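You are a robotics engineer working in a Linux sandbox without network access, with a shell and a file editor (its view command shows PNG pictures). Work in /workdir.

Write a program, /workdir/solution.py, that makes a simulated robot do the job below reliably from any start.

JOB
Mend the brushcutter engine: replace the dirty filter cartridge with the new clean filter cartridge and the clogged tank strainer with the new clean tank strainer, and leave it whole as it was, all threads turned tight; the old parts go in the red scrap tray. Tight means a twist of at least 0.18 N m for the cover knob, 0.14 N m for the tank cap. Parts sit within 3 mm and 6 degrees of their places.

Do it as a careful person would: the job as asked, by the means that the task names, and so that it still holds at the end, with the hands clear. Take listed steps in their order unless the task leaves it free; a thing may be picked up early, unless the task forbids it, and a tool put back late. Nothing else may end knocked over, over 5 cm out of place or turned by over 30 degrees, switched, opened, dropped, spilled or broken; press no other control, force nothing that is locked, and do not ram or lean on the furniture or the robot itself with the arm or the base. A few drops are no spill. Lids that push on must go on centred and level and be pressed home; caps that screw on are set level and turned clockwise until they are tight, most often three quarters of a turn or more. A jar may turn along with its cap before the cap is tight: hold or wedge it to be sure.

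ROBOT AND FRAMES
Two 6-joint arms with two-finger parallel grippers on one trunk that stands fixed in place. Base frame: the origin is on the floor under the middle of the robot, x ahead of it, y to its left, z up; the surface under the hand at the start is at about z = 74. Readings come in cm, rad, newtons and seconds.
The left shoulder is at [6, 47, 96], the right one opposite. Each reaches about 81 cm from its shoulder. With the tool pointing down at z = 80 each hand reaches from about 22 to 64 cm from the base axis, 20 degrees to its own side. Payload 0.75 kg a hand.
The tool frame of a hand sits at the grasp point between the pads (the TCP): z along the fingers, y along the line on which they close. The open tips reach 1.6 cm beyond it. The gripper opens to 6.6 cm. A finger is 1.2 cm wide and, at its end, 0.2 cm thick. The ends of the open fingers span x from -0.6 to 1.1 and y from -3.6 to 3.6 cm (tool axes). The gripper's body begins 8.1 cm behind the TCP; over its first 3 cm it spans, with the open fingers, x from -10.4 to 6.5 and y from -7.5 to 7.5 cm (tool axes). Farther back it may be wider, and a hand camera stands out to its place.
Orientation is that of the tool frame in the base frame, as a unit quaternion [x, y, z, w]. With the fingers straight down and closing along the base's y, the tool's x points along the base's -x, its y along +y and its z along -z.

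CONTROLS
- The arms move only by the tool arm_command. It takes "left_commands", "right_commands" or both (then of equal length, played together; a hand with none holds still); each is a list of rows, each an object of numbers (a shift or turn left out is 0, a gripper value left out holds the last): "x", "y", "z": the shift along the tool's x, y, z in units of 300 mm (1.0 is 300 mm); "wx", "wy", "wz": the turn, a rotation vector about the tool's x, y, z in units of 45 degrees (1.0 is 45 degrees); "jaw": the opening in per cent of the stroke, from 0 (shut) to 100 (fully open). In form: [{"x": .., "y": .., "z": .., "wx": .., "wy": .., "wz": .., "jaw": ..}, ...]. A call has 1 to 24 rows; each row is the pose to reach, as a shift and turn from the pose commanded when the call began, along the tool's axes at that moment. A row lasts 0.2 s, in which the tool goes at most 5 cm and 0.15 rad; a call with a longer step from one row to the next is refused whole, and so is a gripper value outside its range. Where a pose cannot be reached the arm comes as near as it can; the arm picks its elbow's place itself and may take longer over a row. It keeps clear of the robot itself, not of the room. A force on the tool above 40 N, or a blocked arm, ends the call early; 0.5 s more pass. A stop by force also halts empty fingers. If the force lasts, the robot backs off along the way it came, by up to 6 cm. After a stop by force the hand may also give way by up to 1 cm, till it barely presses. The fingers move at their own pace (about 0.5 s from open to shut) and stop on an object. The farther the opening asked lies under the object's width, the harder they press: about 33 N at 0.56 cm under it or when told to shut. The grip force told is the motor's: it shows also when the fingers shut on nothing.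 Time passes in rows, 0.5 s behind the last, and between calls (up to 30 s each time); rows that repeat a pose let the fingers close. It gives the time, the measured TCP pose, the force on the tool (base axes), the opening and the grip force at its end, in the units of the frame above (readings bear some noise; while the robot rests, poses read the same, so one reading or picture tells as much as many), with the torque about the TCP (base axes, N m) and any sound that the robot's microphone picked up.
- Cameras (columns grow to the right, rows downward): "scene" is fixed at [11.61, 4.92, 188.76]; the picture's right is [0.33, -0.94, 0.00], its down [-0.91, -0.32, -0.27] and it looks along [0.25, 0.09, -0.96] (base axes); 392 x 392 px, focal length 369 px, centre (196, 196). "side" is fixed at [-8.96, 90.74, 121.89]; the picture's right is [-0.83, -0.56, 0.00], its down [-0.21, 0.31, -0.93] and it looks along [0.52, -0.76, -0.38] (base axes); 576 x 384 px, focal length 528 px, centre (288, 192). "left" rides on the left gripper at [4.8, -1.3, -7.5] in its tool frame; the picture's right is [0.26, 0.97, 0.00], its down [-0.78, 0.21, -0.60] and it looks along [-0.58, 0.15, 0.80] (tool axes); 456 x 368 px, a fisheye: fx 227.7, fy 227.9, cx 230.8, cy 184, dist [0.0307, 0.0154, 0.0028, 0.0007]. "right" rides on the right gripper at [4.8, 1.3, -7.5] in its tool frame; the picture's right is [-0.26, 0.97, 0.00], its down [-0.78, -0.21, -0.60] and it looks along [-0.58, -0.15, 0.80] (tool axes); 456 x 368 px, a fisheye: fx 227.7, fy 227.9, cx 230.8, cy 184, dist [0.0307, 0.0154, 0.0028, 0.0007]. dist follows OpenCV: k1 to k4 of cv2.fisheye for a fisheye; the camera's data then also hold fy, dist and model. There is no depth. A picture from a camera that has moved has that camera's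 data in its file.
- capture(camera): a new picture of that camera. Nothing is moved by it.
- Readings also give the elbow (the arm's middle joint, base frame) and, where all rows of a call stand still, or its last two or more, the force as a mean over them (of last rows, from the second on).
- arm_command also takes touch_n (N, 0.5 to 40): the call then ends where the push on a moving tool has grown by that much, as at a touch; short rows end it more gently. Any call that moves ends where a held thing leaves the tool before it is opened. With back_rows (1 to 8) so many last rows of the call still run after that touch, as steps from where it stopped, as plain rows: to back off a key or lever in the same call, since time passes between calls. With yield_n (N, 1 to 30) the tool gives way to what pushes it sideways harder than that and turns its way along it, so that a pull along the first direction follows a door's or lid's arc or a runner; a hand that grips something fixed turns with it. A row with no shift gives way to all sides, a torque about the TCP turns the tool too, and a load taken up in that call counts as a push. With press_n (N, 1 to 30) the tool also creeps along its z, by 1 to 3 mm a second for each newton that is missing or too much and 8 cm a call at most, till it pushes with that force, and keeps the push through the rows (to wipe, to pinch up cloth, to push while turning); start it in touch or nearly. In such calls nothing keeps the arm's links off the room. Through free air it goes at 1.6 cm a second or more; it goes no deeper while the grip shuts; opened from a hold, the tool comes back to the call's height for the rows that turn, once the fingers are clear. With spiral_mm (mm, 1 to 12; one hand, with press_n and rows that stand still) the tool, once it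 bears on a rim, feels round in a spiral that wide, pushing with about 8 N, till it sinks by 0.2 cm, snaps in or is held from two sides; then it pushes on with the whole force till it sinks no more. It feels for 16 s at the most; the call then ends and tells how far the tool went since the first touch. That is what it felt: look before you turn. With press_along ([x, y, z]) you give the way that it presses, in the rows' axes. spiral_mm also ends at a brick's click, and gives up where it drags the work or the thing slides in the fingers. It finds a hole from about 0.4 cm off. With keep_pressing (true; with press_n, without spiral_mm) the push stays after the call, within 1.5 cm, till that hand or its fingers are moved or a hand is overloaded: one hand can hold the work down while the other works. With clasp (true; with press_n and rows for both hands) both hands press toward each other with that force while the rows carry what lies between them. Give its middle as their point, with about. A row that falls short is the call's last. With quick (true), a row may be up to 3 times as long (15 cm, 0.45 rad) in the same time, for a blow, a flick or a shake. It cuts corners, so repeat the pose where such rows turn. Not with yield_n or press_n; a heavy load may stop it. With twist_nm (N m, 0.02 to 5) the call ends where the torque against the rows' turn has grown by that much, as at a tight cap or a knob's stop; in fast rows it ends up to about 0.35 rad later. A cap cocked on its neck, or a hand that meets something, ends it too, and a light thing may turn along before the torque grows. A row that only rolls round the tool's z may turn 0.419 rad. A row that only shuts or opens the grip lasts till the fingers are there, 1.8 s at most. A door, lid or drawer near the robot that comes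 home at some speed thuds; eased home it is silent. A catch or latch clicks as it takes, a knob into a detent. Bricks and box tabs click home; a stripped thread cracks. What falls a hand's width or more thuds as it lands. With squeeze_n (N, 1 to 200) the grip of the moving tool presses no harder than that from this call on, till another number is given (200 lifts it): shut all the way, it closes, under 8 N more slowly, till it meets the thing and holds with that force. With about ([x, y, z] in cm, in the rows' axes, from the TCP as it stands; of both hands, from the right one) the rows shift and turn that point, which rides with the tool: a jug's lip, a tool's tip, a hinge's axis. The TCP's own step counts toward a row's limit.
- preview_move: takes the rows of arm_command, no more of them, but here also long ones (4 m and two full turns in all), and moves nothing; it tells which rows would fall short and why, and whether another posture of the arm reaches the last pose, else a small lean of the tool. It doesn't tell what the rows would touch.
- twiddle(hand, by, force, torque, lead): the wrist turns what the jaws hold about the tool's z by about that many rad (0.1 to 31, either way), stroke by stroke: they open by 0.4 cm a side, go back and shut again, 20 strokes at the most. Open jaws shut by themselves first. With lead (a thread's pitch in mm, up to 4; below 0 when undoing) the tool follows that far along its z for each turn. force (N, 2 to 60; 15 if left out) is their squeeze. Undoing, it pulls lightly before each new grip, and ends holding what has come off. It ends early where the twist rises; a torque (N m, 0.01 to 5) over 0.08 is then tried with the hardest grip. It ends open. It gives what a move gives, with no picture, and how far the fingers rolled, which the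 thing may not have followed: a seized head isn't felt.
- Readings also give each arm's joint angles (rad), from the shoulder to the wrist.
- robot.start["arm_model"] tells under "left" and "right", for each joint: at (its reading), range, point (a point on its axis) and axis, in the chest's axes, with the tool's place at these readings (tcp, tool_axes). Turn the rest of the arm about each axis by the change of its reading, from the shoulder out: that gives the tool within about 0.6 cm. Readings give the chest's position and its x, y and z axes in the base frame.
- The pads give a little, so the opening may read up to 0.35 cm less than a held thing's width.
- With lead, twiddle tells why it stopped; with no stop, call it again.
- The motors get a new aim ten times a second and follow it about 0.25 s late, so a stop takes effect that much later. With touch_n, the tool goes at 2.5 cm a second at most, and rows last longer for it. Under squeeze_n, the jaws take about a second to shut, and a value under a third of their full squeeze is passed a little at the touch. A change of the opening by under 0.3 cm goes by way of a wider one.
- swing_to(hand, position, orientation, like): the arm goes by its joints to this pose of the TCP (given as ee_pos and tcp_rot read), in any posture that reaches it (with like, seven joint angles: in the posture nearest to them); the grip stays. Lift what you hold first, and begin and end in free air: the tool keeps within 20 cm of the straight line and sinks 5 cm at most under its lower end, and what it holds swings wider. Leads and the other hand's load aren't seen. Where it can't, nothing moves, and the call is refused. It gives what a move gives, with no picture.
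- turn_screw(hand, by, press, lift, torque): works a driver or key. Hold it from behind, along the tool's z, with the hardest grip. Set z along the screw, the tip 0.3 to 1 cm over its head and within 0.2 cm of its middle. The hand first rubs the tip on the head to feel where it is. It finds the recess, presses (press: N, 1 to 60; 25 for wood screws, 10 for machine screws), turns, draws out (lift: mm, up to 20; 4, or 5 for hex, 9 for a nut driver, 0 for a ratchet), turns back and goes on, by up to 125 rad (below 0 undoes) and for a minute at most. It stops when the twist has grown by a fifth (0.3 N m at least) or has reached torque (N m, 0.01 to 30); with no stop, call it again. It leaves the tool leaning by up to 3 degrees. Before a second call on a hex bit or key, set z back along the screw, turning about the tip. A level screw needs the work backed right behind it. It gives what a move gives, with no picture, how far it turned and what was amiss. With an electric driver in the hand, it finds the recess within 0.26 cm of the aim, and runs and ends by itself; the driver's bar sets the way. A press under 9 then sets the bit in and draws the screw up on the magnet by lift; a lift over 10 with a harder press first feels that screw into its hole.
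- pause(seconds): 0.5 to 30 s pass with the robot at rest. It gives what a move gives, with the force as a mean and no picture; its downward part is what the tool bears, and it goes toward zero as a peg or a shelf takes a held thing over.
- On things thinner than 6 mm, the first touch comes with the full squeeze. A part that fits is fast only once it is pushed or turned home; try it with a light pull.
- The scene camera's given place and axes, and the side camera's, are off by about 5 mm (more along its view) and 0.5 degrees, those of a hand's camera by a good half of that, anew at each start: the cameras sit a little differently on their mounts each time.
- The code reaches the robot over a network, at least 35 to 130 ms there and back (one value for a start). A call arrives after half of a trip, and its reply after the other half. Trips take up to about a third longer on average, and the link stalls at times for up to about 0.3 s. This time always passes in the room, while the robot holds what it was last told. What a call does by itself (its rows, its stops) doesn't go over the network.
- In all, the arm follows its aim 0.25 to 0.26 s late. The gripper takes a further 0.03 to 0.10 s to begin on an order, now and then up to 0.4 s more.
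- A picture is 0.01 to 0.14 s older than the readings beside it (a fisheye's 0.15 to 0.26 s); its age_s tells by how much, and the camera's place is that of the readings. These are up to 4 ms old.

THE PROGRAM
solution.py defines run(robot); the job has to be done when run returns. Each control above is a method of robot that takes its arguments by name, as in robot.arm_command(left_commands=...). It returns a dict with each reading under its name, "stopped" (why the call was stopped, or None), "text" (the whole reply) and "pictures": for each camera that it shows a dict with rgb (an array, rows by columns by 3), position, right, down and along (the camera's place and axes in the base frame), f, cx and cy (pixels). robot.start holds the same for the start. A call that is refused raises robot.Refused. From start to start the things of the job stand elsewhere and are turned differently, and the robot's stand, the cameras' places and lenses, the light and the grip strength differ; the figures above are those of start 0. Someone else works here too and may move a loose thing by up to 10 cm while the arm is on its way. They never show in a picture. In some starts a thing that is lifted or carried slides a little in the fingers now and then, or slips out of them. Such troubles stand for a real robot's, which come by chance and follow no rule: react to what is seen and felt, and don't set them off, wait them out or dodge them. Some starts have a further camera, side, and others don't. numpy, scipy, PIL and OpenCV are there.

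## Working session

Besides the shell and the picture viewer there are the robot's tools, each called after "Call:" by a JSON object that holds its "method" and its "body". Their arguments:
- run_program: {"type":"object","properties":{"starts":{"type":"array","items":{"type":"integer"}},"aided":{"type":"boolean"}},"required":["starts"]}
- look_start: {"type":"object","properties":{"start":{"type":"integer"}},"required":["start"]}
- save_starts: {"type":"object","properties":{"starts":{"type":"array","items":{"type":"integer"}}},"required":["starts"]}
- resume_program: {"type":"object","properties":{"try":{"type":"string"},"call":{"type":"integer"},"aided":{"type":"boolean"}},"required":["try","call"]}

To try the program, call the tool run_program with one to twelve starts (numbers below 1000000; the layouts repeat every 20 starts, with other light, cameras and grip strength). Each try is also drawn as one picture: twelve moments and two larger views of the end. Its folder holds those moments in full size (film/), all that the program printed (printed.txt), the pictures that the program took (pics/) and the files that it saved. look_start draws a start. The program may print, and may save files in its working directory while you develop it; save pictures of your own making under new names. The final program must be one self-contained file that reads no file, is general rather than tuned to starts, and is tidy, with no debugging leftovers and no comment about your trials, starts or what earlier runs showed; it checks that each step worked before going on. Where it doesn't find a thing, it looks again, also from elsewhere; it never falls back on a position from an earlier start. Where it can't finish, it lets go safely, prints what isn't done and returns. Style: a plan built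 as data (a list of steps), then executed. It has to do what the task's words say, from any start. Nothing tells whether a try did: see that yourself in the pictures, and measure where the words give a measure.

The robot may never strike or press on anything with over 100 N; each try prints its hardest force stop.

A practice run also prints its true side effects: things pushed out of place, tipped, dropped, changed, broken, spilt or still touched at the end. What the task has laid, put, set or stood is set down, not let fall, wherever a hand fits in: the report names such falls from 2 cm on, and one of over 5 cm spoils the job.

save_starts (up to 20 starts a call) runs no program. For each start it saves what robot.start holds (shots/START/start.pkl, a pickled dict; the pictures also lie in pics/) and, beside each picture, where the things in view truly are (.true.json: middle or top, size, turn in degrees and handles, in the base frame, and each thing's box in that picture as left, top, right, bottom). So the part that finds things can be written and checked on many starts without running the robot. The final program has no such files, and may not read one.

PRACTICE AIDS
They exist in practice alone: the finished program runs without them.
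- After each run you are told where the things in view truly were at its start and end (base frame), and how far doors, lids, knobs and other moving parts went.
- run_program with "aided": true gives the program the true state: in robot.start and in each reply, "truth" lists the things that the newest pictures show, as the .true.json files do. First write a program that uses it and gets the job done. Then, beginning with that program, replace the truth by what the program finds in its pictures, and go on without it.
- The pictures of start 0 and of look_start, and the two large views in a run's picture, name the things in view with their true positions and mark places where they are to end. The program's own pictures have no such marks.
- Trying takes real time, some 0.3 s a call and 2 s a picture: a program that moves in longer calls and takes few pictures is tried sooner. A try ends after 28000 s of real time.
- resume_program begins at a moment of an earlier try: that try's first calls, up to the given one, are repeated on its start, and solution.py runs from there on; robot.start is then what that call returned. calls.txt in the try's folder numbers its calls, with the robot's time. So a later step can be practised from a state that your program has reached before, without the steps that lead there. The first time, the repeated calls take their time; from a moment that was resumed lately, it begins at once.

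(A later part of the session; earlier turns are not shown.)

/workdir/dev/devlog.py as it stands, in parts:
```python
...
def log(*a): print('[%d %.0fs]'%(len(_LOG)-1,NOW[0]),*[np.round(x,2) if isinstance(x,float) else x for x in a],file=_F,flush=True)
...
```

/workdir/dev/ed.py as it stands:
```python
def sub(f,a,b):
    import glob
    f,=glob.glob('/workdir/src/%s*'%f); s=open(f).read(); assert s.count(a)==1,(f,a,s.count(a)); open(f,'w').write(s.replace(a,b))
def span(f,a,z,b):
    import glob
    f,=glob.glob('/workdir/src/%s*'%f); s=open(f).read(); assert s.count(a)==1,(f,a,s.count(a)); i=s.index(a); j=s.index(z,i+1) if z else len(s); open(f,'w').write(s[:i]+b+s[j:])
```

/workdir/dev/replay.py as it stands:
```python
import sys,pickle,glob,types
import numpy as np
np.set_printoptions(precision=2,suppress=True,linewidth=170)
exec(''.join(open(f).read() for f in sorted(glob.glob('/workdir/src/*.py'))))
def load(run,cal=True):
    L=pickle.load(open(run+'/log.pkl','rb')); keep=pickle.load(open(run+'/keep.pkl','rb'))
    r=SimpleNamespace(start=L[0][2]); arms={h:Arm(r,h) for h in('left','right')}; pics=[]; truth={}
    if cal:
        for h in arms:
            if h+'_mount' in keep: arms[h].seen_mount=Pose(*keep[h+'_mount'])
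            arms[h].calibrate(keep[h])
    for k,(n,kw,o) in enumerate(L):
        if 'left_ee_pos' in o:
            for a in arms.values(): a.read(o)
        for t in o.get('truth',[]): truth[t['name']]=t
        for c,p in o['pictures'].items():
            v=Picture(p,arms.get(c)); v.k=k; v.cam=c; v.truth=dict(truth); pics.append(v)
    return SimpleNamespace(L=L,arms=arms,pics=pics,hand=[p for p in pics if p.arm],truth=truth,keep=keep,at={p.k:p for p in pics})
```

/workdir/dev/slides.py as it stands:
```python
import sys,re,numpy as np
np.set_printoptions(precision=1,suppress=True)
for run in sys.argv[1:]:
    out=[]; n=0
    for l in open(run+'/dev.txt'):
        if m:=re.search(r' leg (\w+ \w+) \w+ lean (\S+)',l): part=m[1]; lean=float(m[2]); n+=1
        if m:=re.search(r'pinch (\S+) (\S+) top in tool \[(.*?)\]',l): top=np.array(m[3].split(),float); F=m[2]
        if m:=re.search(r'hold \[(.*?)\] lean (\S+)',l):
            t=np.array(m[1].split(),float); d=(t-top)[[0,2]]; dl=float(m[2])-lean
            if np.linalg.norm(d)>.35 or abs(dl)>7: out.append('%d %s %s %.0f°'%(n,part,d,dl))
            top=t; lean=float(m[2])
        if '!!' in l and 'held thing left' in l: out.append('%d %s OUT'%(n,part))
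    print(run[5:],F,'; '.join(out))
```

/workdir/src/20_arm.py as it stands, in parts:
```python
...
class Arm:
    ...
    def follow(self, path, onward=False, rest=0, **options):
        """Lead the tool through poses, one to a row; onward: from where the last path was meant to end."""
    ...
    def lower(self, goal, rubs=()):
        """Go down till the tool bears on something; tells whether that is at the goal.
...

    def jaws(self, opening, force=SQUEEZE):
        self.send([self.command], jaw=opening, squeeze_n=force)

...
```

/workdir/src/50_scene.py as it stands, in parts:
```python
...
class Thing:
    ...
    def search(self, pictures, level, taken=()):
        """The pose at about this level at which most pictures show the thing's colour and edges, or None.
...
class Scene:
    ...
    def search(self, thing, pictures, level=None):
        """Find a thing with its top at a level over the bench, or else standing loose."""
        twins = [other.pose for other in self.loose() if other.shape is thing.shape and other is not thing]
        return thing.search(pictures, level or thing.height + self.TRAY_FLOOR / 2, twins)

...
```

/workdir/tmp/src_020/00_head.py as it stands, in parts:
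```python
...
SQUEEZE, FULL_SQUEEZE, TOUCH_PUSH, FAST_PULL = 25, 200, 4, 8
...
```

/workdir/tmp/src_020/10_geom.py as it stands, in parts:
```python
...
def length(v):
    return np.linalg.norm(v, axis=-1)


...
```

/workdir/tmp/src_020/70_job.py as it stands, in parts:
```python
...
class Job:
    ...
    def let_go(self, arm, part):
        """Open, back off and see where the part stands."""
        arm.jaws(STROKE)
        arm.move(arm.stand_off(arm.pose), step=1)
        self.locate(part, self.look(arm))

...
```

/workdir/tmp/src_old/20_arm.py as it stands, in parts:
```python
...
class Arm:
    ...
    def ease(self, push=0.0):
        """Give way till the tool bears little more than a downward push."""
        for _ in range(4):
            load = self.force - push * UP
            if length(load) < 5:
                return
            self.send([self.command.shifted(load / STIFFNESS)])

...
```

```bash
cd /workdir; cat tmp/src_013/*.py > solution.py; grep -n -B14 -A8 "passed its limit" runs/020_start196/dev.txt | cut -c1-220 | head -60; echo; grep -n -B8 -A3 "held thing left" runs/020_start198/dev.txt | cut -c1-220 | head -30; grep "at cover knob" runs/020_start198/dev.txt; echo; grep -n -B8 -A3 "isn't where" runs/020_start185/dev.txt | cut -c1-220 | head -30;  grep "at cover knob" runs/020_start185/dev.txt
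```

```text
24-[114 233s]   pinch 3.21 0 top in tool [0.45 0.   0.5 ] F [ 2.7  4.1 -0.2]
25-[116 242s]   stroke 280 undone 1396 F [1.1 1.7 0.3] tw -0.09 3.04
26-[122 254s]   pinch 3.2 0 top in tool [ 0.55 -0.02  0.09] F [5.8 6.2 1.1]
27-[124 263s]   stroke 280 undone 1675 F [-1.5 -0.3  0.7] tw -0.06 3.07
28-[130 274s]   pinch 3.24 0 top in tool [ 0.49 -0.04  0.4 ] F [ 4.6  5.7 -0.5]
29-[132 283s]   stroke 280 undone 1954 F [ 2.6  5.2 -0.1] tw -0.07 3.13
30-[138 295s]   pinch 3.26 0 top in tool [ 0.52 -0.01  0.09] F [ 1.5  0.4 -1.8]
31-[140 304s]   stroke 280 undone 2160 F [ 1.5  2.7 -0.2] tw -0.04 3.26
32-[141 305s]   lift True [37.4  -3.14 93.22] F [ 0.   0.6 -1.9]
33-[147 313s]   hold [ 0.5  -0.03  0.11] lean 0.7 err [-0.48 -0.6  -0.01] tilt 1.4 1 
34-[152 323s]   hold [ 0.5  -0.03  0.11] lean -0.3 err [-0.66 -0.57  0.03] tilt 0.5 0 
35-[157 329s]   hold [ 0.48 -0.04  0.16] lean -0.2 err [-0.59 -0.57 -0.02] tilt 0.1 1 
36-[160 333s]   approach [ 31.31 -20.62  76.56] off [-0.02  0.03 -0.03] deg [ 0.2 -0.1 -0. ] F [-1.3 -1.3  1.7]
37-[163 335s]   lower True [0.04 0.02 0.27] F1 [ 0.19  0.02 -0.06] F14
38:[164 336s]    !! {'stopped': 'stopped in row 1 (right hand): the force on the tool passed its limit at 40 N (the readings are from after the stop); the commanded pose is now the measured one', 'stops so far': '1, the 
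39-[164 336s] RECOVER
40-[165 337s]    !! {'stops so far': '1, the hardest at 40 N'}
41-[166 338s]    !! {'stops so far': '1, the hardest at 40 N'}
42-[167 339s]    !! {'stops so far': '1, the hardest at 40 N'}
43-[168 340s]    !! {'stops so far': '1, the hardest at 40 N'}
44-[169 344s]    !! {'stops so far': '1, the hardest at 40 N'}
45-[170 346s]    !! {'stops so far': '1, the hardest at 40 N'}
46-[171 348s]    !! {'stops so far': '1, the hardest at 40 N'}

58-[208 434s]   approach [46.95 -2.08 92.54] off [-0.06 -0.01 -0.15] deg [-0.3 -0.1  0.1] F [0.1 0.8 1.2]
59-[209 436s]   pinch 3.18 0 top in tool [-0.17 -0.04  0.22] F [ 0.7  0.  -0.4]
60-[210 439s]   stroke 100 undone 2103 F [-7.5 -4.3  0.4] tw -0.04 3.2
61-[217 457s]   approach [46.93 -2.08 92.59] off [0.06 0.13 0.27] deg [ 0.3 -0.3  0.1] F [0.1 1.2 2. ]
62-[218 459s]   pinch 3.29 0 top in tool [ 0.42 -0.06  0.62] F [-0.1  2.5  5. ]
63-[219 462s]   stroke 100 undone 2160 F [-5.8 -3.5 -1.5] tw -0.01 3.29
64-[220 464s]   lift True [46.97 -2.   93.83] F [-1.1 -1.4 -2.8]
65-[226 472s]   hold [ 0.41 -0.06  0.66] lean 30.2 err [ 0.1   0.44 -0.06] tilt 0.4 0 
66:[227 478s]    !! {'stopped': 'stopped in row 21 (right hand): the held thing left the tool; the commanded pose is now the measured one', 'heard': 'thud', 'stopped in row 21 (right hand)': 'the held thing left the tool
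67:[227 478s]    xx follow Failed stopped in row 21 (right hand): the held thing left the tool; the commanded pose is now th
68-[227 478s] RECOVER
69-[312 587s]   at cover knob on the bench [ 30.94 -19.01  75.92] err [0.14 0.19 0.12]
70-[312 587s]   at filter cover on the engine [46.98 -1.97 89.55] err [ 0.18  0.33 -0.05]
[71 93s]   at cover knob on the engine [47.11 -1.65 91.3 ] err [ 0.11  0.35 -0.1 ]
[312 587s]   at cover knob on the bench [ 30.94 -19.01  75.92] err [0.14 0.19 0.12]

139-[495 1000s]   hold [ 0.02 -0.01  0.45] lean 24.3 err [ 0.03 -0.36 -0.52] tilt 6.6 6 
140-[495 1000s]   saw clean cartridge [45.33  1.16 87.52] err [ 0.23 -0.04  0.02] score 0.81 tilt 0
141-[498 1006s]   hold [ 0.02 -0.01  0.45] lean 24.3 err [ 0.2  -0.08  0.04] tilt 0.2 0 
142-[504 1026s]   approach [45.22  1.04 94.01] off [-0.04  0.05 -0.18] deg [ 0.1 -0.2  0.1] F [-0.1  0.6  0.9]
143-[517 1036s]   lower True [-0.06  0.02  3.51] F2 [0.06 0.06 0.06] F8
144-[524 1046s]   saw filter cover [45.35  1.26 89.65] err [ 0.25 -0.04  0.05] score 0.84 tilt 0
145-[524 1046s] STEP fit cover knob ([43.6, 11.2, 83.1], -81.0, 0)
146-[524 1046s]  leg cover knob left lean 25 sw -30+-0 -> 0+-50 on the engine [45.35  1.26 91.4 ]
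147:[528 1055s]    xx locate Failed the cover knob isn't where it was expected
148-[528 1055s] RECOVER
149-[608 1149s]   at cover knob on the bench [55.83 54.92 75.84] err [0.13 0.02 0.04]
150-[608 1149s]   at filter cover on the engine [45.32  1.25 89.65] err [ 0.22 -0.05  0.05]
[75 91s]   at cover knob on the engine [45.57  1.61 91.3 ] err [ 0.27  0.01 -0.1 ]
[608 1149s]   at cover knob on the bench [55.83 54.92 75.84] err [0.13 0.02 0.04]
```

```bash
cd /workdir && cat dev/bites.py dev/calls.py; python dev/bites.py runs/020_*; python dev/slides.py runs/020_*
```

```text
"""How deep the fingers really stand at each pinch, and how far the engine moves in each step."""
import sys,re; sys.path.insert(0,'/workdir/dev')
from replay import *
TH={t.name:t for t in all_things()}; R={}
for run in sys.argv[1:]:
    prev=''; eng=[]
    for l in open(run+'/dev.txt'):
        if m:=re.search(r' leg (\w+ \w+) \w+ lean (\S+)',l): part=m[1]; lean=float(m[2])*DEG
        if m:=re.search(r'STEP (.*?) \((.*)\)',l): c,y,_=eval(m[2]); eng.append((m[1],np.r_[c[:2],y]))
        if (m:=re.search(r'pinch (\S+) (\S+) top in tool \[(.*?)\]',l)) and not(eng and 'tighten' in eng[-1][0]):
            top=np.array(m[3].split(),float); Rr=turn([0,-lean,0])@FINGERS_DOWN; d=Rr@(PINCH-top); d[2]-=.7*np.cos(lean)+.6*abs(np.sin(lean))-TH[part].bite
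            R.setdefault((part,'approach' in prev),[]).append(np.r_[d,float(m[1])])
        prev=l
    print(run[5:],'; '.join('%s %s'%(a[0],b[1]-a[1]) for a,b in pairwise(eng) if length((b[1]-a[1])*(1,1,.2))>.45))
for k in sorted(R): a=np.array(R[k]); print(k,len(a),'mean',a.mean(0),'sd',a.std(0),'z',np.percentile(a[:,2],[0,5,95,100]))
import sys; sys.path.insert(0,'/workdir/dev')
from replay import *
run,side,name,k0,k1=sys.argv[1:6]
L=pickle.load(open(run+'/log.pkl','rb')); keep=pickle.load(open(run+'/keep.pkl','rb')); a=Arm(SimpleNamespace(start=L[0][2]),side); a.seen_mount=Pose(*keep[side+'_mount']); a.calibrate(keep[side])
for k in range(int(k0),min(len(L),int(k1)+1)):
    n,kw,o=L[k]
    if 'left_ee_pos' not in o: continue
    a.read(o); t=[t for t in o.get('truth',[]) if name in t['name']]; rows=kw.get(side+'_commands',[])
    print(k,n[:5],len(rows),'G',a.pose.outer([.5,0,.9]),'st %.1f'%a.stretch(a.pose),'F',a.force,'T',a.torque,a.opening,a.grip_force,*((t[0]['centre'],t[0]['yaw'],t[0]['tilt']) if t else ()),(o.get('stopped') or '')[:60])
020_start184 tighten cover knob [-0.9  0.1 -3. ]
020_start185 tighten cover knob [-0.3  0.  -2. ]
020_start188 
020_start189 
020_start190 take off cover knob [-0.1 -0.4 -1. ]
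020_start192 tighten cover knob [-0.5  0.2 -2. ]
020_start193 
020_start194 
020_start196 
020_start197 tighten cover knob [-0.5  0.2 -2. ]
020_start198 
020_start199 
('clean cartridge', False) 1 mean [ 0.06  0.03 -0.06  5.12] sd [0. 0. 0. 0.] z [-0.06 -0.06 -0.06 -0.06]
('clean cartridge', True) 16 mean [0.08 0.02 0.02 5.21] sd [0.08 0.08 0.09 0.07] z [-0.11 -0.1   0.15  0.17]
('clean strainer', False) 1 mean [ 0.01  0.   -0.04  3.35] sd [0. 0. 0. 0.] z [-0.04 -0.04 -0.04 -0.04]
('clean strainer', True) 11 mean [-0.06 -0.03 -0.09  3.34] sd [0.07 0.09 0.11 0.02] z [-0.34 -0.29  0.04  0.07]
('clogged strainer', False) 2 mean [-0.    0.01 -0.06  3.35] sd [0.02 0.04 0.01 0.  ] z [-0.07 -0.07 -0.05 -0.05]
('clogged strainer', True) 22 mean [ 0.   -0.02 -0.08  3.36] sd [0.1  0.06 0.08 0.02] z [-0.22 -0.21  0.03  0.07]
('cover knob', False) 164 mean [0.01 0.   0.05 3.2 ] sd [0.11 0.04 0.1  0.08] z [-0.21 -0.11  0.21  0.28]
('cover knob', True) 102 mean [ 0.05 -0.02 -0.07  3.19] sd [0.12 0.06 0.19 0.08] z [-0.53 -0.38  0.21  0.45]
('dirty cartridge', False) 1 mean [-0.03  0.07 -0.18  5.29] sd [0. 0. 0. 0.] z [-0.18 -0.18 -0.18 -0.18]
('dirty cartridge', True) 11 mean [-0.02 -0.   -0.12  5.27] sd [0.07 0.07 0.15 0.04] z [-0.36 -0.3   0.11  0.23]
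('filter cover', False) 2 mean [-0.05  0.01 -0.19  3.35] sd [0.02 0.03 0.09 0.  ] z [-0.28 -0.27 -0.1  -0.1 ]
('filter cover', True) 24 mean [-0.01 -0.03 -0.13  3.39] sd [0.09 0.05 0.12 0.1 ] z [-0.34 -0.32  0.03  0.04]
('tank cap', False) 23 mean [-0.01 -0.04  0.02  5.02] sd [0.06 0.02 0.09 0.07] z [-0.16 -0.11  0.16  0.24]
('tank cap', True) 25 mean [ 0.01 -0.03 -0.07  5.03] sd [0.05 0.06 0.07 0.06] z [-0.25 -0.17  0.03  0.05]
020_start184 0 
020_start185 0 
020_start188 0 6 filter cover OUT; 12 clean strainer [-0.   0.4] -0°
020_start189 0 
020_start190 0 2 filter cover OUT
020_start192 0 
020_start193 0 
020_start194 0 2 filter cover [0.2 0.4] -3°
020_start196 0 
020_start197 0 
020_start198 0 1 cover knob OUT
020_start199 0 9 clogged strainer [0.  0.4] 0°
```

```bash
cd /workdir && sed -i 's/a.opening,a.grip_force,/a.opening,/' dev/calls.py; python dev/calls.py runs/020_start196 right "cover knob" 158 170; cat > dev/release.py <<'E'
"""Force before and the drop of the tool at each opening after a lower."""
import sys,re; sys.path.insert(0,'/workdir/dev')
from replay import *
R=[]
for run in sys.argv[1:]:
    L=pickle.load(open(run+'/log.pkl','rb'))
    for l in open(run+'/dev.txt'):
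        if m:=re.search(r' leg (\w+ \w+) (\w+) lean (\S+).* (on the \w+|in the scrap)',l): part,side,lean,place=m[1],m[2],float(m[3]),m[4]
        if m:=re.match(r'\[(\d+) .*lower True',l):
            k=int(m[1]); a,b=L[k][2],L[k+1][2]
            if b[side+'_grip_width']>a[side+'_grip_width']+.1 or b['stopped']:
                R.append((part,place,lean,a[side+'_contact_force'][2],b[side+'_contact_force'][2],*(np.array(b[side+'_ee_pos'])-a[side+'_ee_pos'])))
for key in sorted({r[:2] for r in R}):
    a=np.array([r[2:] for r in R if r[:2]==key]); print(key,len(a),'F before',np.percentile(a[:,1],[0,50,100]),'after',np.percentile(a[:,2],[0,50,90,100]),'dz',np.percentile(a[:,5],[0,50,100]),'dxy %.2f'%length(a[:,3:5]).max())
E
python dev/release.py runs/020_*
```

```text
158 arm_c 3 G [ 31.03 -20.99  76.77] st 36.7 F [ 1.5  2.2 -2.5] T [ 0.11 -0.1  -0.02] 3.26 [31.7, -20.4, 76.6] 127.0 1 
159 arm_c 3 G [ 30.91 -21.04  76.24] st 36.5 F [ 0.  -0.5  1.5] T [-0.12  0.09  0.02] 3.26 [31.6, -20.4, 76.1] 127.0 1 
160 arm_c 3 G [ 30.94 -20.95  75.62] st 36.5 F [-1.3 -1.3  1.7] T [-0.11  0.13 -0.02] 3.26 [31.6, -20.4, 75.5] 127.0 0 
161 arm_c 1 G [ 30.97 -20.94  75.32] st 36.6 F [-1.8 -2.1  0.8] T [-0.04  0.14 -0.04] 3.26 [31.6, -20.4, 75.2] 127.0 1 
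162 arm_c 1 G [ 31.   -20.89  75.05] st 36.6 F [-1.9 -1.3  2.7] T [-0.1   0.1  -0.01] 3.26 [31.7, -20.3, 74.9] 127.0 0 
163 arm_c 1 G [ 31.08 -20.83  74.99] st 36.6 F [-2.8 -3.9 14.2] T [-0.16  0.22  0.02] 3.27 [31.7, -20.2, 74.9] 126.0 0 
164 arm_c 1 G [ 30.94 -20.69  74.94] st 36.7 F [0.1 2.7 5.2] T [0.   0.09 0.06] 4.35 [31.7, -20.2, 74.9] 126.0 0 stopped in row 1 (right hand): the force on the tool passed 
165 arm_c 0 G [ 31.01 -20.7   74.94] st 36.7 F [1.2 0.8 1.6] T [-0.18  0.06  0.04] 4.25 [31.7, -20.2, 74.9] 126.0 0 
166 arm_c 0 G [ 31.01 -20.7   74.94] st 36.7 F [0.8 1.1 1.1] T [-0.17  0.04  0.04] 4.25 [31.7, -20.2, 74.9] 126.0 0 
167 arm_c 1 G [ 30.8  -20.49  74.95] st 36.7 F [-1.2  0.2  0.1] T [ 0.06 -0.07 -0.02] 6.6 [31.7, -20.2, 74.9] 126.0 0 
168 arm_c 1 G [ 30.96 -20.67  74.98] st 36.6 F [-1.  -1.1  0.4] T [ 0.08 -0.06 -0.02] 6.6 [31.7, -20.2, 74.9] 126.0 0 
169 arm_c 16 G [ 31.07 -21.1   96.02] st 42.0 F [ 0.7  0.  -2.6] T [ 0.1  -0.08 -0.02] 6.6 [31.7, -20.2, 74.9] 126.0 0 
170 arm_c 10 G [ 27.42 -47.98 105.3 ] st 37.3 F [ 0.6 -0.2 -1.6] T [-0.01 -0.12 -0.03] 6.6 [31.7, -20.2, 74.9] 126.0 0 
('clean cartridge', 'on the bench') 5 F before [ 5.9  7.7 10. ] after [0.2  1.6  2.22 2.3 ] dz [-0.82 -0.5   0.  ] dxy 0.23
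('clean cartridge', 'on the engine') 12 F before [ 6.3   8.15 12.3 ] after [-0.7   0.85  1.47  2.6 ] dz [-0.9  -0.31  0.02] dxy 0.16
('clean strainer', 'on the engine') 12 F before [ 6.    8.25 13.8 ] after [-0.6   0.8   1.96  3.1 ] dz [-0.42 -0.03  0.02] dxy 0.13
('clogged strainer', 'in the scrap') 12 F before [ 5.8   8.25 10.8 ] after [-0.1  1.3  1.6  1.7] dz [-0.57 -0.35  0.01] dxy 0.21
('clogged strainer', 'on the bench') 12 F before [ 5.7   7.85 11.  ] after [-0.3   1.45  1.89  2.3 ] dz [-0.83 -0.38  0.13] dxy 0.39
('cover knob', 'on the bench') 11 F before [ 6.3  9.4 14.3] after [-0.9  1.6  5.2  6. ] dz [-0.55 -0.14  0.02] dxy 0.29
('cover knob', 'on the engine') 12 F before [ 6.6  9.3 11. ] after [-1.    1.25  1.98  2.2 ] dz [-0.49 -0.22  0.01] dxy 0.17
('dirty cartridge', 'in the scrap') 12 F before [ 6.    8.85 13.8 ] after [-0.5   1.55  2.07  2.6 ] dz [-0.55 -0.41  0.02] dxy 0.27
('filter cover', 'on the bench') 12 F before [ 6.1  8.3 17.4] after [-0.3   4.65  6.87 11.8 ] dz [-0.55 -0.06  0.05] dxy 0.23
('filter cover', 'on the engine') 12 F before [ 5.9  9.2 12.9] after [-0.3   3.85  5.48 11.2 ] dz [-0.28 -0.13  0.02] dxy 0.78
('tank cap', 'on the bench') 12 F before [ 6.8  11.55 15.4 ] after [-0.8   0.5   1.59  1.6 ] dz [-0.46 -0.08  0.02] dxy 0.22
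('tank cap', 'on the engine') 12 F before [ 6.   7.8 13.2] after [-1.3   1.25  1.88  1.9 ] dz [-0.44 -0.1   0.01] dxy 0.09
```

```bash
cd /workdir && python - <<'E'
import sys; sys.path.insert(0,'dev')
from ed import *
sub('20','''    def jaws(self, opening, force=SQUEEZE):''','''    def ease(self):
        """Take back the push, so that the tool stays where it is when the fingers open."""
        self.play = np.zeros(6)
        self.follow([self.pose])

    def jaws(self, opening, force=SQUEEZE):''')
sub('70','''        """Open, back off and see where the part stands."""
''','''        """Open, back off and see where the part stands."""
        arm.ease()
''')
E
grep -n "tighten cover knob" -A200 runs/020_start184/dev.txt | grep -v approach | cut -c1-170 | sed -n 1,70p
```

```text
150:[496 997s] STEP tighten cover knob ([46.5, 11.0, 83.1], -103.0, 0)
151-[499 1003s]   saw cover knob [44.73  1.63 91.8 ] err [ 0.33  0.43 -0.2 ] score 0.88 tilt 0
153-[503 1016s]   pinch 3.06 0 top in tool [0.28 0.04 0.45] F [ 2.8 -4.8  5.1]
154-[505 1018s]   lower True [ 0.    0.01 -0.  ] F5 [ 0.02  0.01 -0.01] F12
155-[506 1022s]   stroke -120 undone 2040 F [-7.2  7.5  3.5] tw 0.06 3.06
157-[514 1043s]   pinch 3.2 0 top in tool [ 0.49 -0.    0.42] F [-5.1  9.4  0.4]
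158-[515 1044s]   lower True [ 0.03  0.04 -0.02] F7
159-[516 1049s]   stroke -120 undone 1921 F [-5.3  4.6  0. ] tw 0.05 3.09
161-[524 1070s]   pinch 3.27 0 top in tool [0.21 0.02 0.57] F [ 3.4 -4.9  2.6]
162-[525 1074s]   stroke -120 undone 1801 F [-7.8  6.2 -1.1] tw 0.06 3.27
163-[530 1083s]   pinch 3.17 0 top in tool [0.61 0.08 0.66] F [-5.1  7.5 -0.1]
164-[531 1088s]   stroke -120 undone 1681 F [-7.1  4.8 -0.2] tw 0.06 3.1
165-[536 1097s]   pinch 3.16 0 top in tool [0.23 0.04 0.71] F [-2.6  7.1 -0.1]
166-[537 1102s]   stroke -120 undone 1560 F [-6.7  5.5  0.6] tw 0.09 3.11
167-[542 1112s]   pinch 3.28 0 top in tool [0.53 0.03 0.53] F [-0.7  2.7  0.9]
168-[543 1118s]   stroke -120 undone 1440 F [-4.6  2.9 -0.5] tw 0.07 3.28
169-[548 1127s]   pinch 3.24 0 top in tool [0.37 0.08 0.63] F [-0.5  1.5  0.6]
170-[549 1132s]   stroke -120 undone 1320 F [-7.4  4.4 -0.6] tw 0.04 3.21
171-[554 1142s]   pinch 3.04 0 top in tool [ 0.22 -0.01  0.65] F [-3.6  4.8 -0.2]
172-[555 1147s]   stroke -120 undone 1200 F [-8.2  5.4 -0.5] tw 0.07 3.04
174-[563 1167s]   pinch 3.22 0 top in tool [0.01 0.02 0.14] F [-0.3  0.7  0.5]
175-[564 1172s]   stroke -120 undone 1080 F [-5.4  5.7 -3.4] tw 0.08 3.21
177-[572 1191s]   pinch 3.31 0 top in tool [0.08 0.   0.33] F [ 2.5 -1.7  2.7]
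178-[573 1195s]   stroke -120 undone 960 F [-6.6  4.8 -3.1] tw 0.07 3.31
180-[581 1214s]   pinch 3.13 0 top in tool [0.25 0.05 0.55] F [ 0.5 -0.4  2.9]
181-[582 1220s]   stroke -120 undone 839 F [-7.7  6.5 -2. ] tw 0.07 3.09
183-[590 1238s]   pinch 3.17 0 top in tool [0.11 0.04 0.51] F [ 0.4 -3.2  3.6]
184-[591 1242s]   stroke -120 undone 718 F [-7.5  4.1 -3. ] tw 0.09 3.15
186-[599 1261s]   pinch 3.3 0 top in tool [0.12 0.05 0.5 ] F [-3.5  4.1 -0.3]
187-[600 1265s]   stroke -120 undone 598 F [-6.1  5.1 -3.1] tw 0.07 3.3
189-[608 1284s]   pinch 3.21 0 top in tool [-0.1   0.01  0.34] F [-2.6  4.   0.3]
190-[609 1289s]   stroke -120 undone 477 F [-7.   4.5 -2.8] tw 0.05 3.1
192-[617 1308s]   pinch 3.09 0 top in tool [0.46 0.06 0.42] F [ 0.  -0.5  4.6]
193-[618 1312s]   stroke -120 undone 357 F [-4.9  3.5 -1.1] tw 0.05 3.09
194-[623 1321s]   pinch 3.28 0 top in tool [0.33 0.02 0.8 ] F [-0.4 -2.4  8.4]
195-[624 1325s]   stroke -120 undone 236 F [-7.   6.6 -0.4] tw 0.1 3.28
196-[629 1333s]   pinch 3.23 0 top in tool [0.49 0.04 0.61] F [-3.5  6.7  0. ]
197-[630 1337s]   stroke -120 undone 116 F [-5.9  3.1  1.1] tw 0.04 3.11
198-[635 1347s]   pinch 3.07 0 top in tool [0.58 0.   0.53] F [-4.1  6.5 -0.3]
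199-[637 1357s]    !! {'stopped': 'stopped in row 13 (left hand): the torque grew by the amount asked; the commanded pose is now the measured one', 'stopped in row 13 (le
200-[637 1357s]    xx follow Resisted stopped in row 13 (left hand): the torque grew by the amount asked; the commanded pose is 
201-[637 1357s]    xx stroke Resisted stopped in row 13 (left hand): the torque grew by the amount asked; the commanded pose is 
203-[645 1369s]   pinch 3.19 0 top in tool [0.38 0.01 0.56] F [-0.7  0.2  3.2]
204-[650 1373s]   wrench True 0.51 [ 0.49 -0.18  0.51] [ 3.7 -8.  -1.1] swivel 22
205-[657 1381s]   saw cover knob [43.13  1.83 91.24] err [ 0.33  0.33 -0.16] score 0.79 tilt 0
206-[657 1381s] STEP take off tank cap ([45.6, 11.1, 83.1], -106.0, 0)
207-[657 1381s]  leg tank cap left lean 0 sw -0+-140 -> 0+-0 on the bench [41. 59. 77.]
208-[663 1393s]   saw tank cap [47.18 21.92 85.53] err [ 0.08  0.32 -0.07] score 0.77 tilt 0
210-[667 1399s]   pinch 5.09 0 top in tool [ 0.57  0.05 -0.15] F [-2.3  1.2  6.1]
211-[670 1415s]   stroke 280 undone 279 F [ 3.4 -1.5  1.2] tw -0.09 5.09
212-[675 1423s]   pinch 4.93 0 top in tool [ 0.44  0.03 -0.28] F [ 5.4 -4.6  0.7]
213-[677 1432s]   stroke 280 undone 558 F [ 3.5 -2.1 -1.5] tw -0.06 4.93
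214-[682 1440s]   pinch 5.08 0 top in tool [ 0.49  0.04 -0.24] F [ 3.2 -1.5  1.1]
215-[684 1449s]   stroke 280 undone 720 F [ 3.6 -1.8 -1.6] tw -0.03 5.04
216-[685 1450s]   lift True [47.05 22.4  86.9 ] F [ 1.1  0.2 -2.9]
217-[691 1456s]   hold [ 0.5   0.04 -0.24] lean -0.1 err [ 0.09  0.37 -0.06] tilt 0.2 0 
218-[697 1466s]   hold [ 0.47  0.04 -0.24] lean 0.7 err [-0.08  0.42 -0.05] tilt 0.6 0 
219-[703 1473s]   hold [ 0.48  0.05 -0.27] lean 0.4 err [-0.08  0.35 -0.02] tilt 0.3 1 
221-[709 1479s]   lower True [ 0.13 -0.1   0.33] F2 [ 0.15 -0.07 -0.02] F15
222-[716 1487s]   saw tank cap [41.21 58.96 76.97] err [-0.09  0.36 -0.03] score 0.73 tilt 0
223-[716 1487s] STEP scrap clogged strainer ([45.6, 11.1, 83.1], -106.0, 0)
224-[716 1487s]  leg clogged strainer left lean 0 sw -50+-0 -> -30+-0 on the bench [29.   1.  78.2]
225-[720 1496s]   saw clogged strainer [47.27 21.87 84.98] err [ 0.17  0.37 -0.02] score 0.92 tilt 0
227-[724 1502s]   pinch 3.37 0 top in tool [0.59 0.08 0.58] F [0.  1.7 2.5]
228-[725 1503s]   lift True [47.29 21.29 86.48] F [-0.7  0.  -3.3]
229-[731 1509s]   hold [0.63 0.04 0.52] lean 0.4 err [0.17 0.38 0.12] tilt 0.5 0 
230-[735 1519s]   hold [0.63 0.04 0.54] lean -0.7 err [ 0.24  0.32 -0.  ] tilt 1.0 1 
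231-[741 1526s]   hold [0.63 0.04 0.54] lean -0.7 err [0.23 0.3  0.03] tilt 0.1 1 
233-[747 1533s]   lower True [ 0.07 -0.    0.23] F1 [ 0.26 -0.06  0.  ] F11
234-[754 1542s]   saw clogged strainer [29.07  0.73 78.26] err [0.27 0.33 0.06] score 0.74 tilt 0
```

```bash
cd /workdir && python dev/mock.py 2 7 | cut -c1-200; rm -rf tmp/src_021; cp -r src tmp/src_021; cat src/*.py dev/devlog.py dev/trace.py > solution.py
```

```text
== 2 front 27 t=1245 calls 744 pics 125 minq4 0.28 stretch 58.1 dq 0.36 near 27 side 0.34 cpu 43
1245 Done: both parts are renewed and the engine is closed.
== 7 front 18 t=1037 calls 607 pics 97 minq4 0.58 stretch 58.3 dq 0.36 near 34 side 0.27 cpu 49
1037 Done: both parts are renewed and the engine is closed.
```

Call:
{"method": "run_program", "body": {"starts": [200,201,202,203,206,207,208,211,213,215,216,217], "aided": true}}

```text
start 200: the program ran to its end; ended at 1669 s after 1025 calls; force stops 0; side effects: none; picture: runs/021_start200/film.png
truly, at the start (base frame, cm): brushcutter engine middle [37.3, 7.6, 83.1], turned -86.0 degrees; clean filter cartridge middle [50.4, 30.7, 75.7], turned -38.0 degrees; clean tank strainer middle [24.9, 42.4, 76.1], turned 33.0 degrees; filter cover middle [38.1, -2.3, 86.5], turned -86.0 degrees; cover knob middle [38.1, -2.3, 90.5], turned -86.0 degrees; tank cap middle [35.0, 18.0, 84.1], turned -86.0 degrees; engine scrap top [44.4, -21.7, 74.4], turned -117.0 degrees; service parts tray middle [37.5, 34.0, 74.6], turned -90.0 degrees; red scrap tray middle [44.4, -21.7, 75.5], turned -117.0 degrees; engine service leaflet middle [70.0, 34.3, 87.3], turned -84.0 degrees
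truly, at the end (base frame, cm): brushcutter engine middle [37.0, 7.3, 83.1], turned -87.0 degrees; clean filter cartridge middle [37.6, -2.8, 85.8], turned 9.0 degrees; clean tank strainer middle [24.9, 42.4, 76.1], turned 33.0 degrees; filter cover middle [37.4, -2.7, 86.5], turned -85.0 degrees; cover knob middle [22.9, -20.8, 74.9], turned -15.0 degrees; tank cap middle [35.0, 17.7, 84.1], turned -87.0 degrees; dirty filter cartridge middle [45.6, -25.4, 76.1], turned -155.0 degrees; engine scrap top [44.4, -21.7, 74.4], turned -117.0 degrees; service parts tray middle [37.5, 34.0, 74.6], turned -90.0 degrees; red scrap tray middle [44.4, -21.7, 75.5], turned -117.0 degrees
fit cover knob: the cover knob isn't where it was expected
fit cover knob: the right hand doesn't get to its place
fit cover knob: the right hand doesn't get to its place
fit cover knob: the right hand doesn't get to its place
fit cover knob: the right hand doesn't get to its place
fit cover knob: the right hand doesn't get to its place
fit cover knob: the right hand doesn't get to its place
fit cover knob: the right hand doesn't get to its place
Not done: fit cover knob; tighten cover knob; take off tank cap; scrap clogged strainer; fit clean strainer; fit tank cap; tighten tank cap

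start 201: the program ran to its end; ended at 2541 s after 1446 calls; force stops 0; side effects: none; picture: runs/021_start201/film.png
truly, at the start (base frame, cm): brushcutter engine middle [43.4, 7.5, 83.1], turned -104.0 degrees; clean filter cartridge middle [30.7, 30.4, 75.7], turned 108.0 degrees; clean tank strainer middle [47.4, 35.8, 76.5], turned 97.0 degrees; filter cover middle [40.9, -2.2, 86.5], turned -104.0 degrees; cover knob middle [40.9, -2.2, 90.5], turned -104.0 degrees; tank cap middle [44.5, 18.0, 84.1], turned -104.0 degrees; engine scrap top [49.2, -24.8, 74.4], turned -84.0 degrees; red scrap tray middle [49.2, -24.8, 75.5], turned -84.0 degrees; service parts tray middle [42.5, 34.0, 74.6], turned -90.0 degrees
truly, at the end (base frame, cm): brushcutter engine middle [43.6, 7.2, 83.1], turned -103.0 degrees; clean filter cartridge middle [41.5, -2.6, 85.8], turned 157.0 degrees; clean tank strainer middle [44.4, 17.8, 82.9], turned 45.0 degrees; filter cover middle [41.5, -2.5, 86.5], turned -104.0 degrees; cover knob middle [41.5, -2.6, 90.5], turned -36.0 degrees; tank cap middle [43.5, 18.0, 85.1], turned -128.0 degrees; dirty filter cartridge middle [46.3, -22.5, 76.1], turned -145.0 degrees; clogged tank strainer middle [55.0, -27.3, 76.5], turned -101.0 degrees; engine scrap top [49.2, -24.8, 74.4], turned -84.0 degrees; service parts tray middle [42.5, 34.0, 74.6], turned -90.0 degrees
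fit tank cap: the tank cap isn't where it was expected
fit tank cap: the tank cap isn't where it was expected
fit tank cap: the tank cap isn't where it was expected
fit tank cap: the tank cap isn't where it was expected
fit tank cap: the tank cap isn't where it was expected
fit tank cap: the tank cap isn't where it was expected
fit tank cap: the tank cap isn't where it was expected
fit tank cap: the tank cap isn't where it was expected
Not done: fit tank cap; tighten tank cap

start 202: the program ran to its end; ended at 1621 s after 919 calls; force stops 0; side effects: none; picture: runs/021_start202/film.png
truly, at the start (base frame, cm): brushcutter engine middle [47.1, 6.1, 83.1], turned -84.0 degrees; clean filter cartridge middle [31.3, 18.4, 75.7], turned 120.0 degrees; clean tank strainer middle [42.7, 43.2, 76.1], turned -178.0 degrees; filter cover middle [48.1, -3.9, 86.5], turned -84.0 degrees; cover knob middle [48.1, -3.9, 90.5], turned -84.0 degrees; tank cap middle [44.6, 16.4, 84.1], turned -84.0 degrees; engine scrap top [49.9, -23.3, 74.4], turned -64.0 degrees; service parts tray middle [44.9, 33.1, 74.6], turned -92.0 degrees; red scrap tray middle [49.9, -23.3, 75.5], turned -64.0 degrees
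truly, at the end (base frame, cm): brushcutter engine middle [47.4, 5.8, 83.1], turned -84.0 degrees; clean filter cartridge middle [48.4, -4.1, 85.8], turned 140.0 degrees; clean tank strainer middle [44.8, 16.0, 82.9], turned 139.0 degrees; filter cover middle [48.4, -4.1, 86.5], turned -83.0 degrees; cover knob middle [48.5, -4.2, 90.5], turned -83.0 degrees; tank cap middle [44.7, 16.0, 84.1], turned -107.0 degrees; dirty filter cartridge middle [47.0, -21.8, 76.1], turned -99.0 degrees; clogged tank strainer middle [54.5, -24.3, 76.5], turned -93.0 degrees; engine scrap top [49.9, -23.3, 74.4], turned -64.0 degrees; service parts tray middle [44.9, 33.1, 74.6], turned -92.0 degrees
Done: both parts are renewed and the engine is closed.

start 203: the program ran to its end; ended at 1721 s after 942 calls; force stops 0; side effects: none; picture: runs/021_start203/film.png
truly, at the start (base frame, cm): brushcutter engine middle [38.9, 8.6, 83.1], turned -92.0 degrees; clean filter cartridge middle [29.4, 29.9, 75.7], turned 89.0 degrees; clean tank strainer middle [58.1, 42.2, 76.1], turned 165.0 degrees; filter cover middle [38.6, -1.3, 86.5], turned -92.0 degrees; cover knob middle [38.6, -1.3, 90.5], turned -92.0 degrees; tank cap middle [37.8, 19.2, 84.1], turned -92.0 degrees; engine scrap top [50.7, -22.4, 74.4], turned -122.0 degrees; service parts tray middle [42.5, 34.0, 74.6], turned -90.0 degrees; red scrap tray middle [50.7, -22.4, 75.5], turned -122.0 degrees; engine service leaflet middle [73.6, 34.2, 87.3], turned -94.0 degrees
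truly, at the end (base frame, cm): brushcutter engine middle [39.0, 8.3, 83.1], turned -92.0 degrees; clean filter cartridge middle [38.7, -1.7, 85.8], turned 142.0 degrees; clean tank strainer middle [38.0, 18.8, 82.9], turned 110.0 degrees; filter cover middle [38.7, -1.6, 86.5], turned -100.0 degrees; cover knob middle [38.7, -1.7, 90.5], turned -172.0 degrees; tank cap middle [37.9, 18.9, 84.1], turned -115.0 degrees; dirty filter cartridge middle [51.9, -26.1, 76.1], turned -152.0 degrees; clogged tank strainer middle [50.3, -18.6, 76.5], turned -144.0 degrees; engine scrap top [50.7, -22.4, 74.4], turned -122.0 degrees; service parts tray middle [42.5, 34.0, 74.6], turned -90.0 degrees
fit clean cartridge: the clean cartridge isn't where it was expected
Done: both parts are renewed and the engine is closed.

start 206: the program ran to its end; ended at 1507 s after 890 calls; force stops 0; side effects: none; picture: runs/021_start206/film.png
truly, at the start (base frame, cm): brushcutter engine middle [45.4, 7.6, 83.1], turned -101.0 degrees; clean filter cartridge middle [47.3, 35.4, 76.1], turned -92.0 degrees; clean tank strainer middle [30.0, 28.8, 76.1], turned -66.0 degrees; filter cover middle [43.6, -2.3, 86.5], turned -101.0 degrees; cover knob middle [43.6, -2.3, 90.5], turned -101.0 degrees; tank cap middle [45.9, 18.2, 84.1], turned -101.0 degrees; engine scrap top [38.7, -22.9, 74.4], turned -83.0 degrees; red scrap tray middle [38.7, -22.9, 75.5], turned -83.0 degrees; service parts tray middle [44.0, 35.5, 74.6], turned -92.0 degrees
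truly, at the end (base frame, cm): brushcutter engine middle [45.4, 7.4, 83.1], turned -101.0 degrees; clean filter cartridge middle [43.6, -2.4, 85.8], turned -58.0 degrees; clean tank strainer middle [45.9, 17.9, 82.9], turned -95.0 degrees; filter cover middle [43.6, -2.3, 86.5], turned -100.0 degrees; cover knob middle [43.5, -2.4, 90.5], turned -149.0 degrees; tank cap middle [45.8, 18.0, 84.1], turned -116.0 degrees; dirty filter cartridge middle [35.7, -20.5, 76.1], turned -144.0 degrees; clogged tank strainer middle [42.2, -25.2, 76.5], turned -102.0 degrees; engine scrap top [38.7, -22.9, 74.4], turned -83.0 degrees; service parts tray middle [44.0, 35.5, 74.6], turned -92.0 degrees; red scrap tray middle [38.7, -22.9, 75.5], turned -83.0 degrees
Done: both parts are renewed and the engine is closed.

start 207: the program ran to its end; ended at 1521 s after 808 calls; force stops 0; side effects: none; picture: runs/021_start207/film.png
truly, at the start (base frame, cm): brushcutter engine middle [34.3, 12.4, 83.1], turned -94.0 degrees; clean filter cartridge middle [48.5, 22.5, 75.7], turned -90.0 degrees; clean tank strainer middle [50.3, 33.5, 76.1], turned -117.0 degrees; filter cover middle [33.6, 2.4, 86.5], turned -94.0 degrees; cover knob middle [33.6, 2.4, 90.5], turned -94.0 degrees; tank cap middle [33.6, 23.0, 84.1], turned -94.0 degrees; engine scrap top [41.6, -17.5, 74.4], turned -90.0 degrees; red scrap tray middle [41.6, -17.5, 75.5], turned -90.0 degrees; service parts tray middle [33.5, 40.4, 74.6], turned -105.0 degrees
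truly, at the end (base frame, cm): brushcutter engine middle [34.1, 12.4, 83.1], turned -95.0 degrees; clean filter cartridge middle [33.3, 2.4, 85.8], turned -129.0 degrees; clean tank strainer middle [33.6, 22.9, 82.9], turned -131.0 degrees; filter cover middle [33.3, 2.4, 86.5], turned -172.0 degrees; cover knob middle [33.3, 2.4, 90.5], turned -61.0 degrees; tank cap middle [33.5, 23.0, 84.1], turned -116.0 degrees; dirty filter cartridge middle [38.9, -14.7, 76.1], turned -131.0 degrees; clogged tank strainer middle [44.3, -20.4, 76.5], turned -112.0 degrees; engine scrap top [41.7, -17.5, 74.4], turned -90.0 degrees; service parts tray middle [33.5, 40.4, 74.6], turned -105.0 degrees
Done: both parts are renewed and the engine is closed.

start 208: the program ran to its end; ended at 2032 s after 1129 calls; force stops 0; side effects: none; picture: runs/021_start208/film.png
truly, at the start (base frame, cm): brushcutter engine middle [46.7, 11.8, 83.1], turned -60.0 degrees; clean filter cartridge middle [42.8, 34.9, 76.1], turned 143.0 degrees; clean tank strainer middle [58.6, 43.4, 76.1], turned -42.0 degrees; filter cover middle [51.6, 3.1, 86.5], turned -60.0 degrees; cover knob middle [51.6, 3.1, 90.5], turned -60.0 degrees; tank cap middle [40.2, 20.2, 84.1], turned -60.0 degrees; engine scrap top [56.6, -19.1, 74.4], turned -84.0 degrees; service parts tray middle [45.3, 39.0, 74.6], turned -91.0 degrees; red scrap tray middle [56.6, -19.1, 75.5], turned -84.0 degrees
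truly, at the end (base frame, cm): brushcutter engine middle [45.9, 11.6, 83.1], turned -63.0 degrees; clean filter cartridge middle [50.5, 2.8, 85.8], turned -160.0 degrees; clean tank strainer middle [39.8, 20.2, 82.9], turned 33.0 degrees; filter cover middle [50.4, 2.8, 86.5], turned -64.0 degrees; cover knob middle [50.4, 2.7, 90.5], turned -72.0 degrees; tank cap middle [39.8, 20.3, 84.1], turned -84.0 degrees; dirty filter cartridge middle [60.5, -15.4, 76.1], turned -91.0 degrees; clogged tank strainer middle [53.5, -16.5, 76.5], turned -49.0 degrees; engine scrap top [56.6, -19.1, 74.4], turned -84.0 degrees; service parts tray middle [45.3, 39.0, 74.6], turned -91.0 degrees
fit clean cartridge: the clean cartridge doesn't go down
fit clean cartridge: the clean cartridge doesn't sit right
Done: both parts are renewed and the engine is closed.

start 211: the program ran to its end; ended at 1557 s after 872 calls; force stops 0; side effects: none; picture: runs/021_start211/film.png
truly, at the start (base frame, cm): brushcutter engine middle [44.1, 6.1, 83.1], turned -103.0 degrees; clean filter cartridge middle [41.6, 38.7, 76.1], turned 174.0 degrees; clean tank strainer middle [33.5, 42.9, 76.1], turned -162.0 degrees; filter cover middle [41.8, -3.6, 86.5], turned -103.0 degrees; cover knob middle [41.8, -3.6, 90.5], turned -103.0 degrees; tank cap middle [45.0, 16.7, 84.1], turned -103.0 degrees; engine scrap top [48.2, -23.9, 74.4], turned -70.0 degrees; service parts tray middle [41.2, 34.8, 74.6], turned -84.0 degrees; red scrap tray middle [48.2, -23.9, 75.5], turned -70.0 degrees
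truly, at the end (base frame, cm): brushcutter engine middle [44.1, 6.0, 83.1], turned -103.0 degrees; clean filter cartridge middle [41.8, -3.8, 85.8], turned -158.0 degrees; clean tank strainer middle [45.0, 16.5, 82.9], turned 138.0 degrees; filter cover middle [41.8, -3.6, 86.5], turned -106.0 degrees; cover knob middle [41.8, -3.7, 90.5], turned -65.0 degrees; tank cap middle [45.0, 16.6, 84.1], turned -126.0 degrees; dirty filter cartridge middle [44.5, -22.2, 76.1], turned -151.0 degrees; clogged tank strainer middle [52.5, -25.3, 76.5], turned -89.0 degrees; engine scrap top [48.2, -23.9, 74.4], turned -70.0 degrees; service parts tray middle [41.2, 34.8, 74.6], turned -84.0 degrees; red scrap tray middle [48.2, -23.9, 75.5], turned -70.0 degrees
Done: both parts are renewed and the engine is closed.

start 213: the program ran to its end; ended at 1984 s after 1024 calls; force stops 0; side effects: none; picture: runs/021_start213/film.png
truly, at the start (base frame, cm): brushcutter engine middle [47.0, 6.1, 83.1], turned -101.0 degrees; clean filter cartridge middle [54.1, 28.4, 75.7], turned 169.0 degrees; clean tank strainer middle [29.4, 31.5, 76.1], turned 92.0 degrees; filter cover middle [45.1, -3.7, 86.5], turned -101.0 degrees; cover knob middle [45.1, -3.7, 90.5], turned -101.0 degrees; tank cap middle [47.5, 16.7, 84.1], turned -101.0 degrees; engine scrap top [43.2, -23.5, 74.4], turned -84.0 degrees; red scrap tray middle [43.2, -23.5, 75.5], turned -84.0 degrees; service parts tray middle [42.5, 34.0, 74.6], turned -90.0 degrees
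truly, at the end (base frame, cm): brushcutter engine middle [47.1, 5.8, 83.1], turned -101.0 degrees; clean tank strainer middle [47.5, 16.5, 82.9], turned 58.0 degrees; filter cover middle [45.2, -3.9, 86.5], turned -106.0 degrees; cover knob middle [45.2, -4.0, 90.5], turned -41.0 degrees; tank cap middle [47.6, 16.4, 84.1], turned -139.0 degrees; dirty filter cartridge middle [40.1, -21.1, 76.1], turned -142.0 degrees; clogged tank strainer middle [46.7, -25.9, 76.5], turned -103.0 degrees; engine scrap top [43.2, -23.5, 74.4], turned -84.0 degrees; service parts tray middle [42.5, 34.0, 74.6], turned -90.0 degrees; red scrap tray middle [43.2, -23.5, 75.5], turned -84.0 degrees; steel parts dish middle [0.0, 80.8, 92.1], turned 90.0 degrees
fit clean cartridge: the clean cartridge isn't where it was expected
Done: both parts are renewed and the engine is closed.

start 215: the program ran to its end; ended at 1668 s after 945 calls; force stops 0; side effects: none; picture: runs/021_start215/film.png
truly, at the start (base frame, cm): brushcutter engine middle [47.9, 8.1, 83.1], turned -95.0 degrees; clean filter cartridge middle [30.4, 19.7, 75.7], turned 98.0 degrees; clean tank strainer middle [54.0, 28.1, 76.1], turned -12.0 degrees; filter cover middle [47.0, -1.9, 86.5], turned -95.0 degrees; cover knob middle [47.0, -1.9, 90.5], turned -95.0 degrees; tank cap middle [47.4, 18.6, 84.1], turned -95.0 degrees; engine scrap top [44.6, -21.9, 74.4], turned -60.0 degrees; red scrap tray middle [44.6, -21.9, 75.5], turned -60.0 degrees; service parts tray middle [42.5, 34.0, 74.6], turned -90.0 degrees; engine service leaflet middle [70.0, 35.4, 87.3], turned -92.0 degrees
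truly, at the end (base frame, cm): brushcutter engine middle [48.0, 7.9, 83.1], turned -95.0 degrees; clean filter cartridge middle [47.1, -2.0, 85.8], turned 155.0 degrees; clean tank strainer middle [47.3, 18.4, 82.9], turned -55.0 degrees; filter cover middle [47.1, -2.0, 86.5], turned -105.0 degrees; cover knob middle [47.1, -2.1, 90.5], turned -119.0 degrees; tank cap middle [47.4, 18.5, 84.1], turned -112.0 degrees; dirty filter cartridge middle [40.9, -20.8, 76.1], turned -87.0 degrees; clogged tank strainer middle [48.6, -23.0, 76.5], turned -165.0 degrees; engine scrap top [44.6, -21.8, 74.4], turned -60.0 degrees; service parts tray middle [42.5, 34.0, 74.6], turned -90.0 degrees; red scrap tray middle [44.6, -21.8, 75.5], turned -60.0 degrees
Done: both parts are renewed and the engine is closed.

start 216: the program ran to its end; ended at 1456 s after 843 calls; force stops 0; side effects: none; picture: runs/021_start216/film.png
truly, at the start (base frame, cm): brushcutter engine middle [39.6, 7.5, 83.1], turned -97.0 degrees; clean filter cartridge middle [30.1, 42.1, 75.7], turned -89.0 degrees; clean tank strainer middle [45.0, 43.7, 76.1], turned 47.0 degrees; filter cover middle [38.5, -2.5, 86.5], turned -97.0 degrees; cover knob middle [38.5, -2.5, 90.5], turned -97.0 degrees; tank cap middle [39.4, 18.1, 84.1], turned -97.0 degrees; engine scrap top [48.6, -25.2, 74.4], turned -56.0 degrees; red scrap tray middle [48.6, -25.2, 75.5], turned -56.0 degrees; service parts tray middle [42.5, 34.0, 74.6], turned -90.0 degrees
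truly, at the end (base frame, cm): brushcutter engine middle [39.6, 7.4, 83.1], turned -97.0 degrees; clean filter cartridge middle [38.5, -2.6, 85.8], turned -54.0 degrees; clean tank strainer middle [39.3, 18.0, 82.9], turned -18.0 degrees; filter cover middle [38.5, -2.5, 86.5], turned -101.0 degrees; cover knob middle [38.4, -2.5, 90.5], turned 40.0 degrees; tank cap middle [39.3, 18.0, 84.1], turned -117.0 degrees; dirty filter cartridge middle [45.1, -24.3, 76.1], turned -150.0 degrees; clogged tank strainer middle [52.6, -26.1, 76.5], turned -122.0 degrees; engine scrap top [48.6, -25.2, 74.4], turned -56.0 degrees; service parts tray middle [42.5, 34.0, 74.6], turned -90.0 degrees; red scrap tray middle [48.6, -25.2, 75.5], turned -56.0 degrees
fit cover knob: the cover knob isn't where it was expected
Done: both parts are renewed and the engine is closed.

start 217: the program ran to its end; ended at 1744 s after 949 calls; force stops 0; side effects: none; picture: runs/021_start217/film.png
truly, at the start (base frame, cm): brushcutter engine middle [50.7, 11.0, 83.1], turned -99.0 degrees; clean filter cartridge middle [46.6, 37.7, 76.1], turned 111.0 degrees; clean tank strainer middle [40.8, 46.3, 76.5], turned 137.0 degrees; filter cover middle [49.2, 1.1, 86.5], turned -99.0 degrees; cover knob middle [49.2, 1.1, 90.5], turned -99.0 degrees; tank cap middle [50.9, 21.6, 84.1], turned -99.0 degrees; engine scrap top [52.7, -17.7, 74.4], turned -76.0 degrees; service parts tray middle [45.2, 42.0, 74.6], turned -79.0 degrees
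truly, at the end (base frame, cm): brushcutter engine middle [49.1, 11.1, 83.1], turned -105.0 degrees; clean filter cartridge middle [46.6, 1.5, 85.8], turned 83.0 degrees; clean tank strainer middle [50.4, 21.6, 82.9], turned 70.0 degrees; filter cover middle [46.6, 1.6, 86.5], turned -110.0 degrees; cover knob middle [46.5, 1.5, 90.5], turned -125.0 degrees; tank cap middle [50.4, 21.7, 84.1], turned -130.0 degrees; dirty filter cartridge middle [55.3, -14.0, 76.1], turned -148.0 degrees; clogged tank strainer middle [50.8, -21.0, 76.5], turned -136.0 degrees; engine scrap top [52.7, -17.7, 74.4], turned -76.0 degrees; service parts tray middle [45.2, 42.0, 74.6], turned -79.0 degrees
Done: both parts are renewed and the engine is closed.
```

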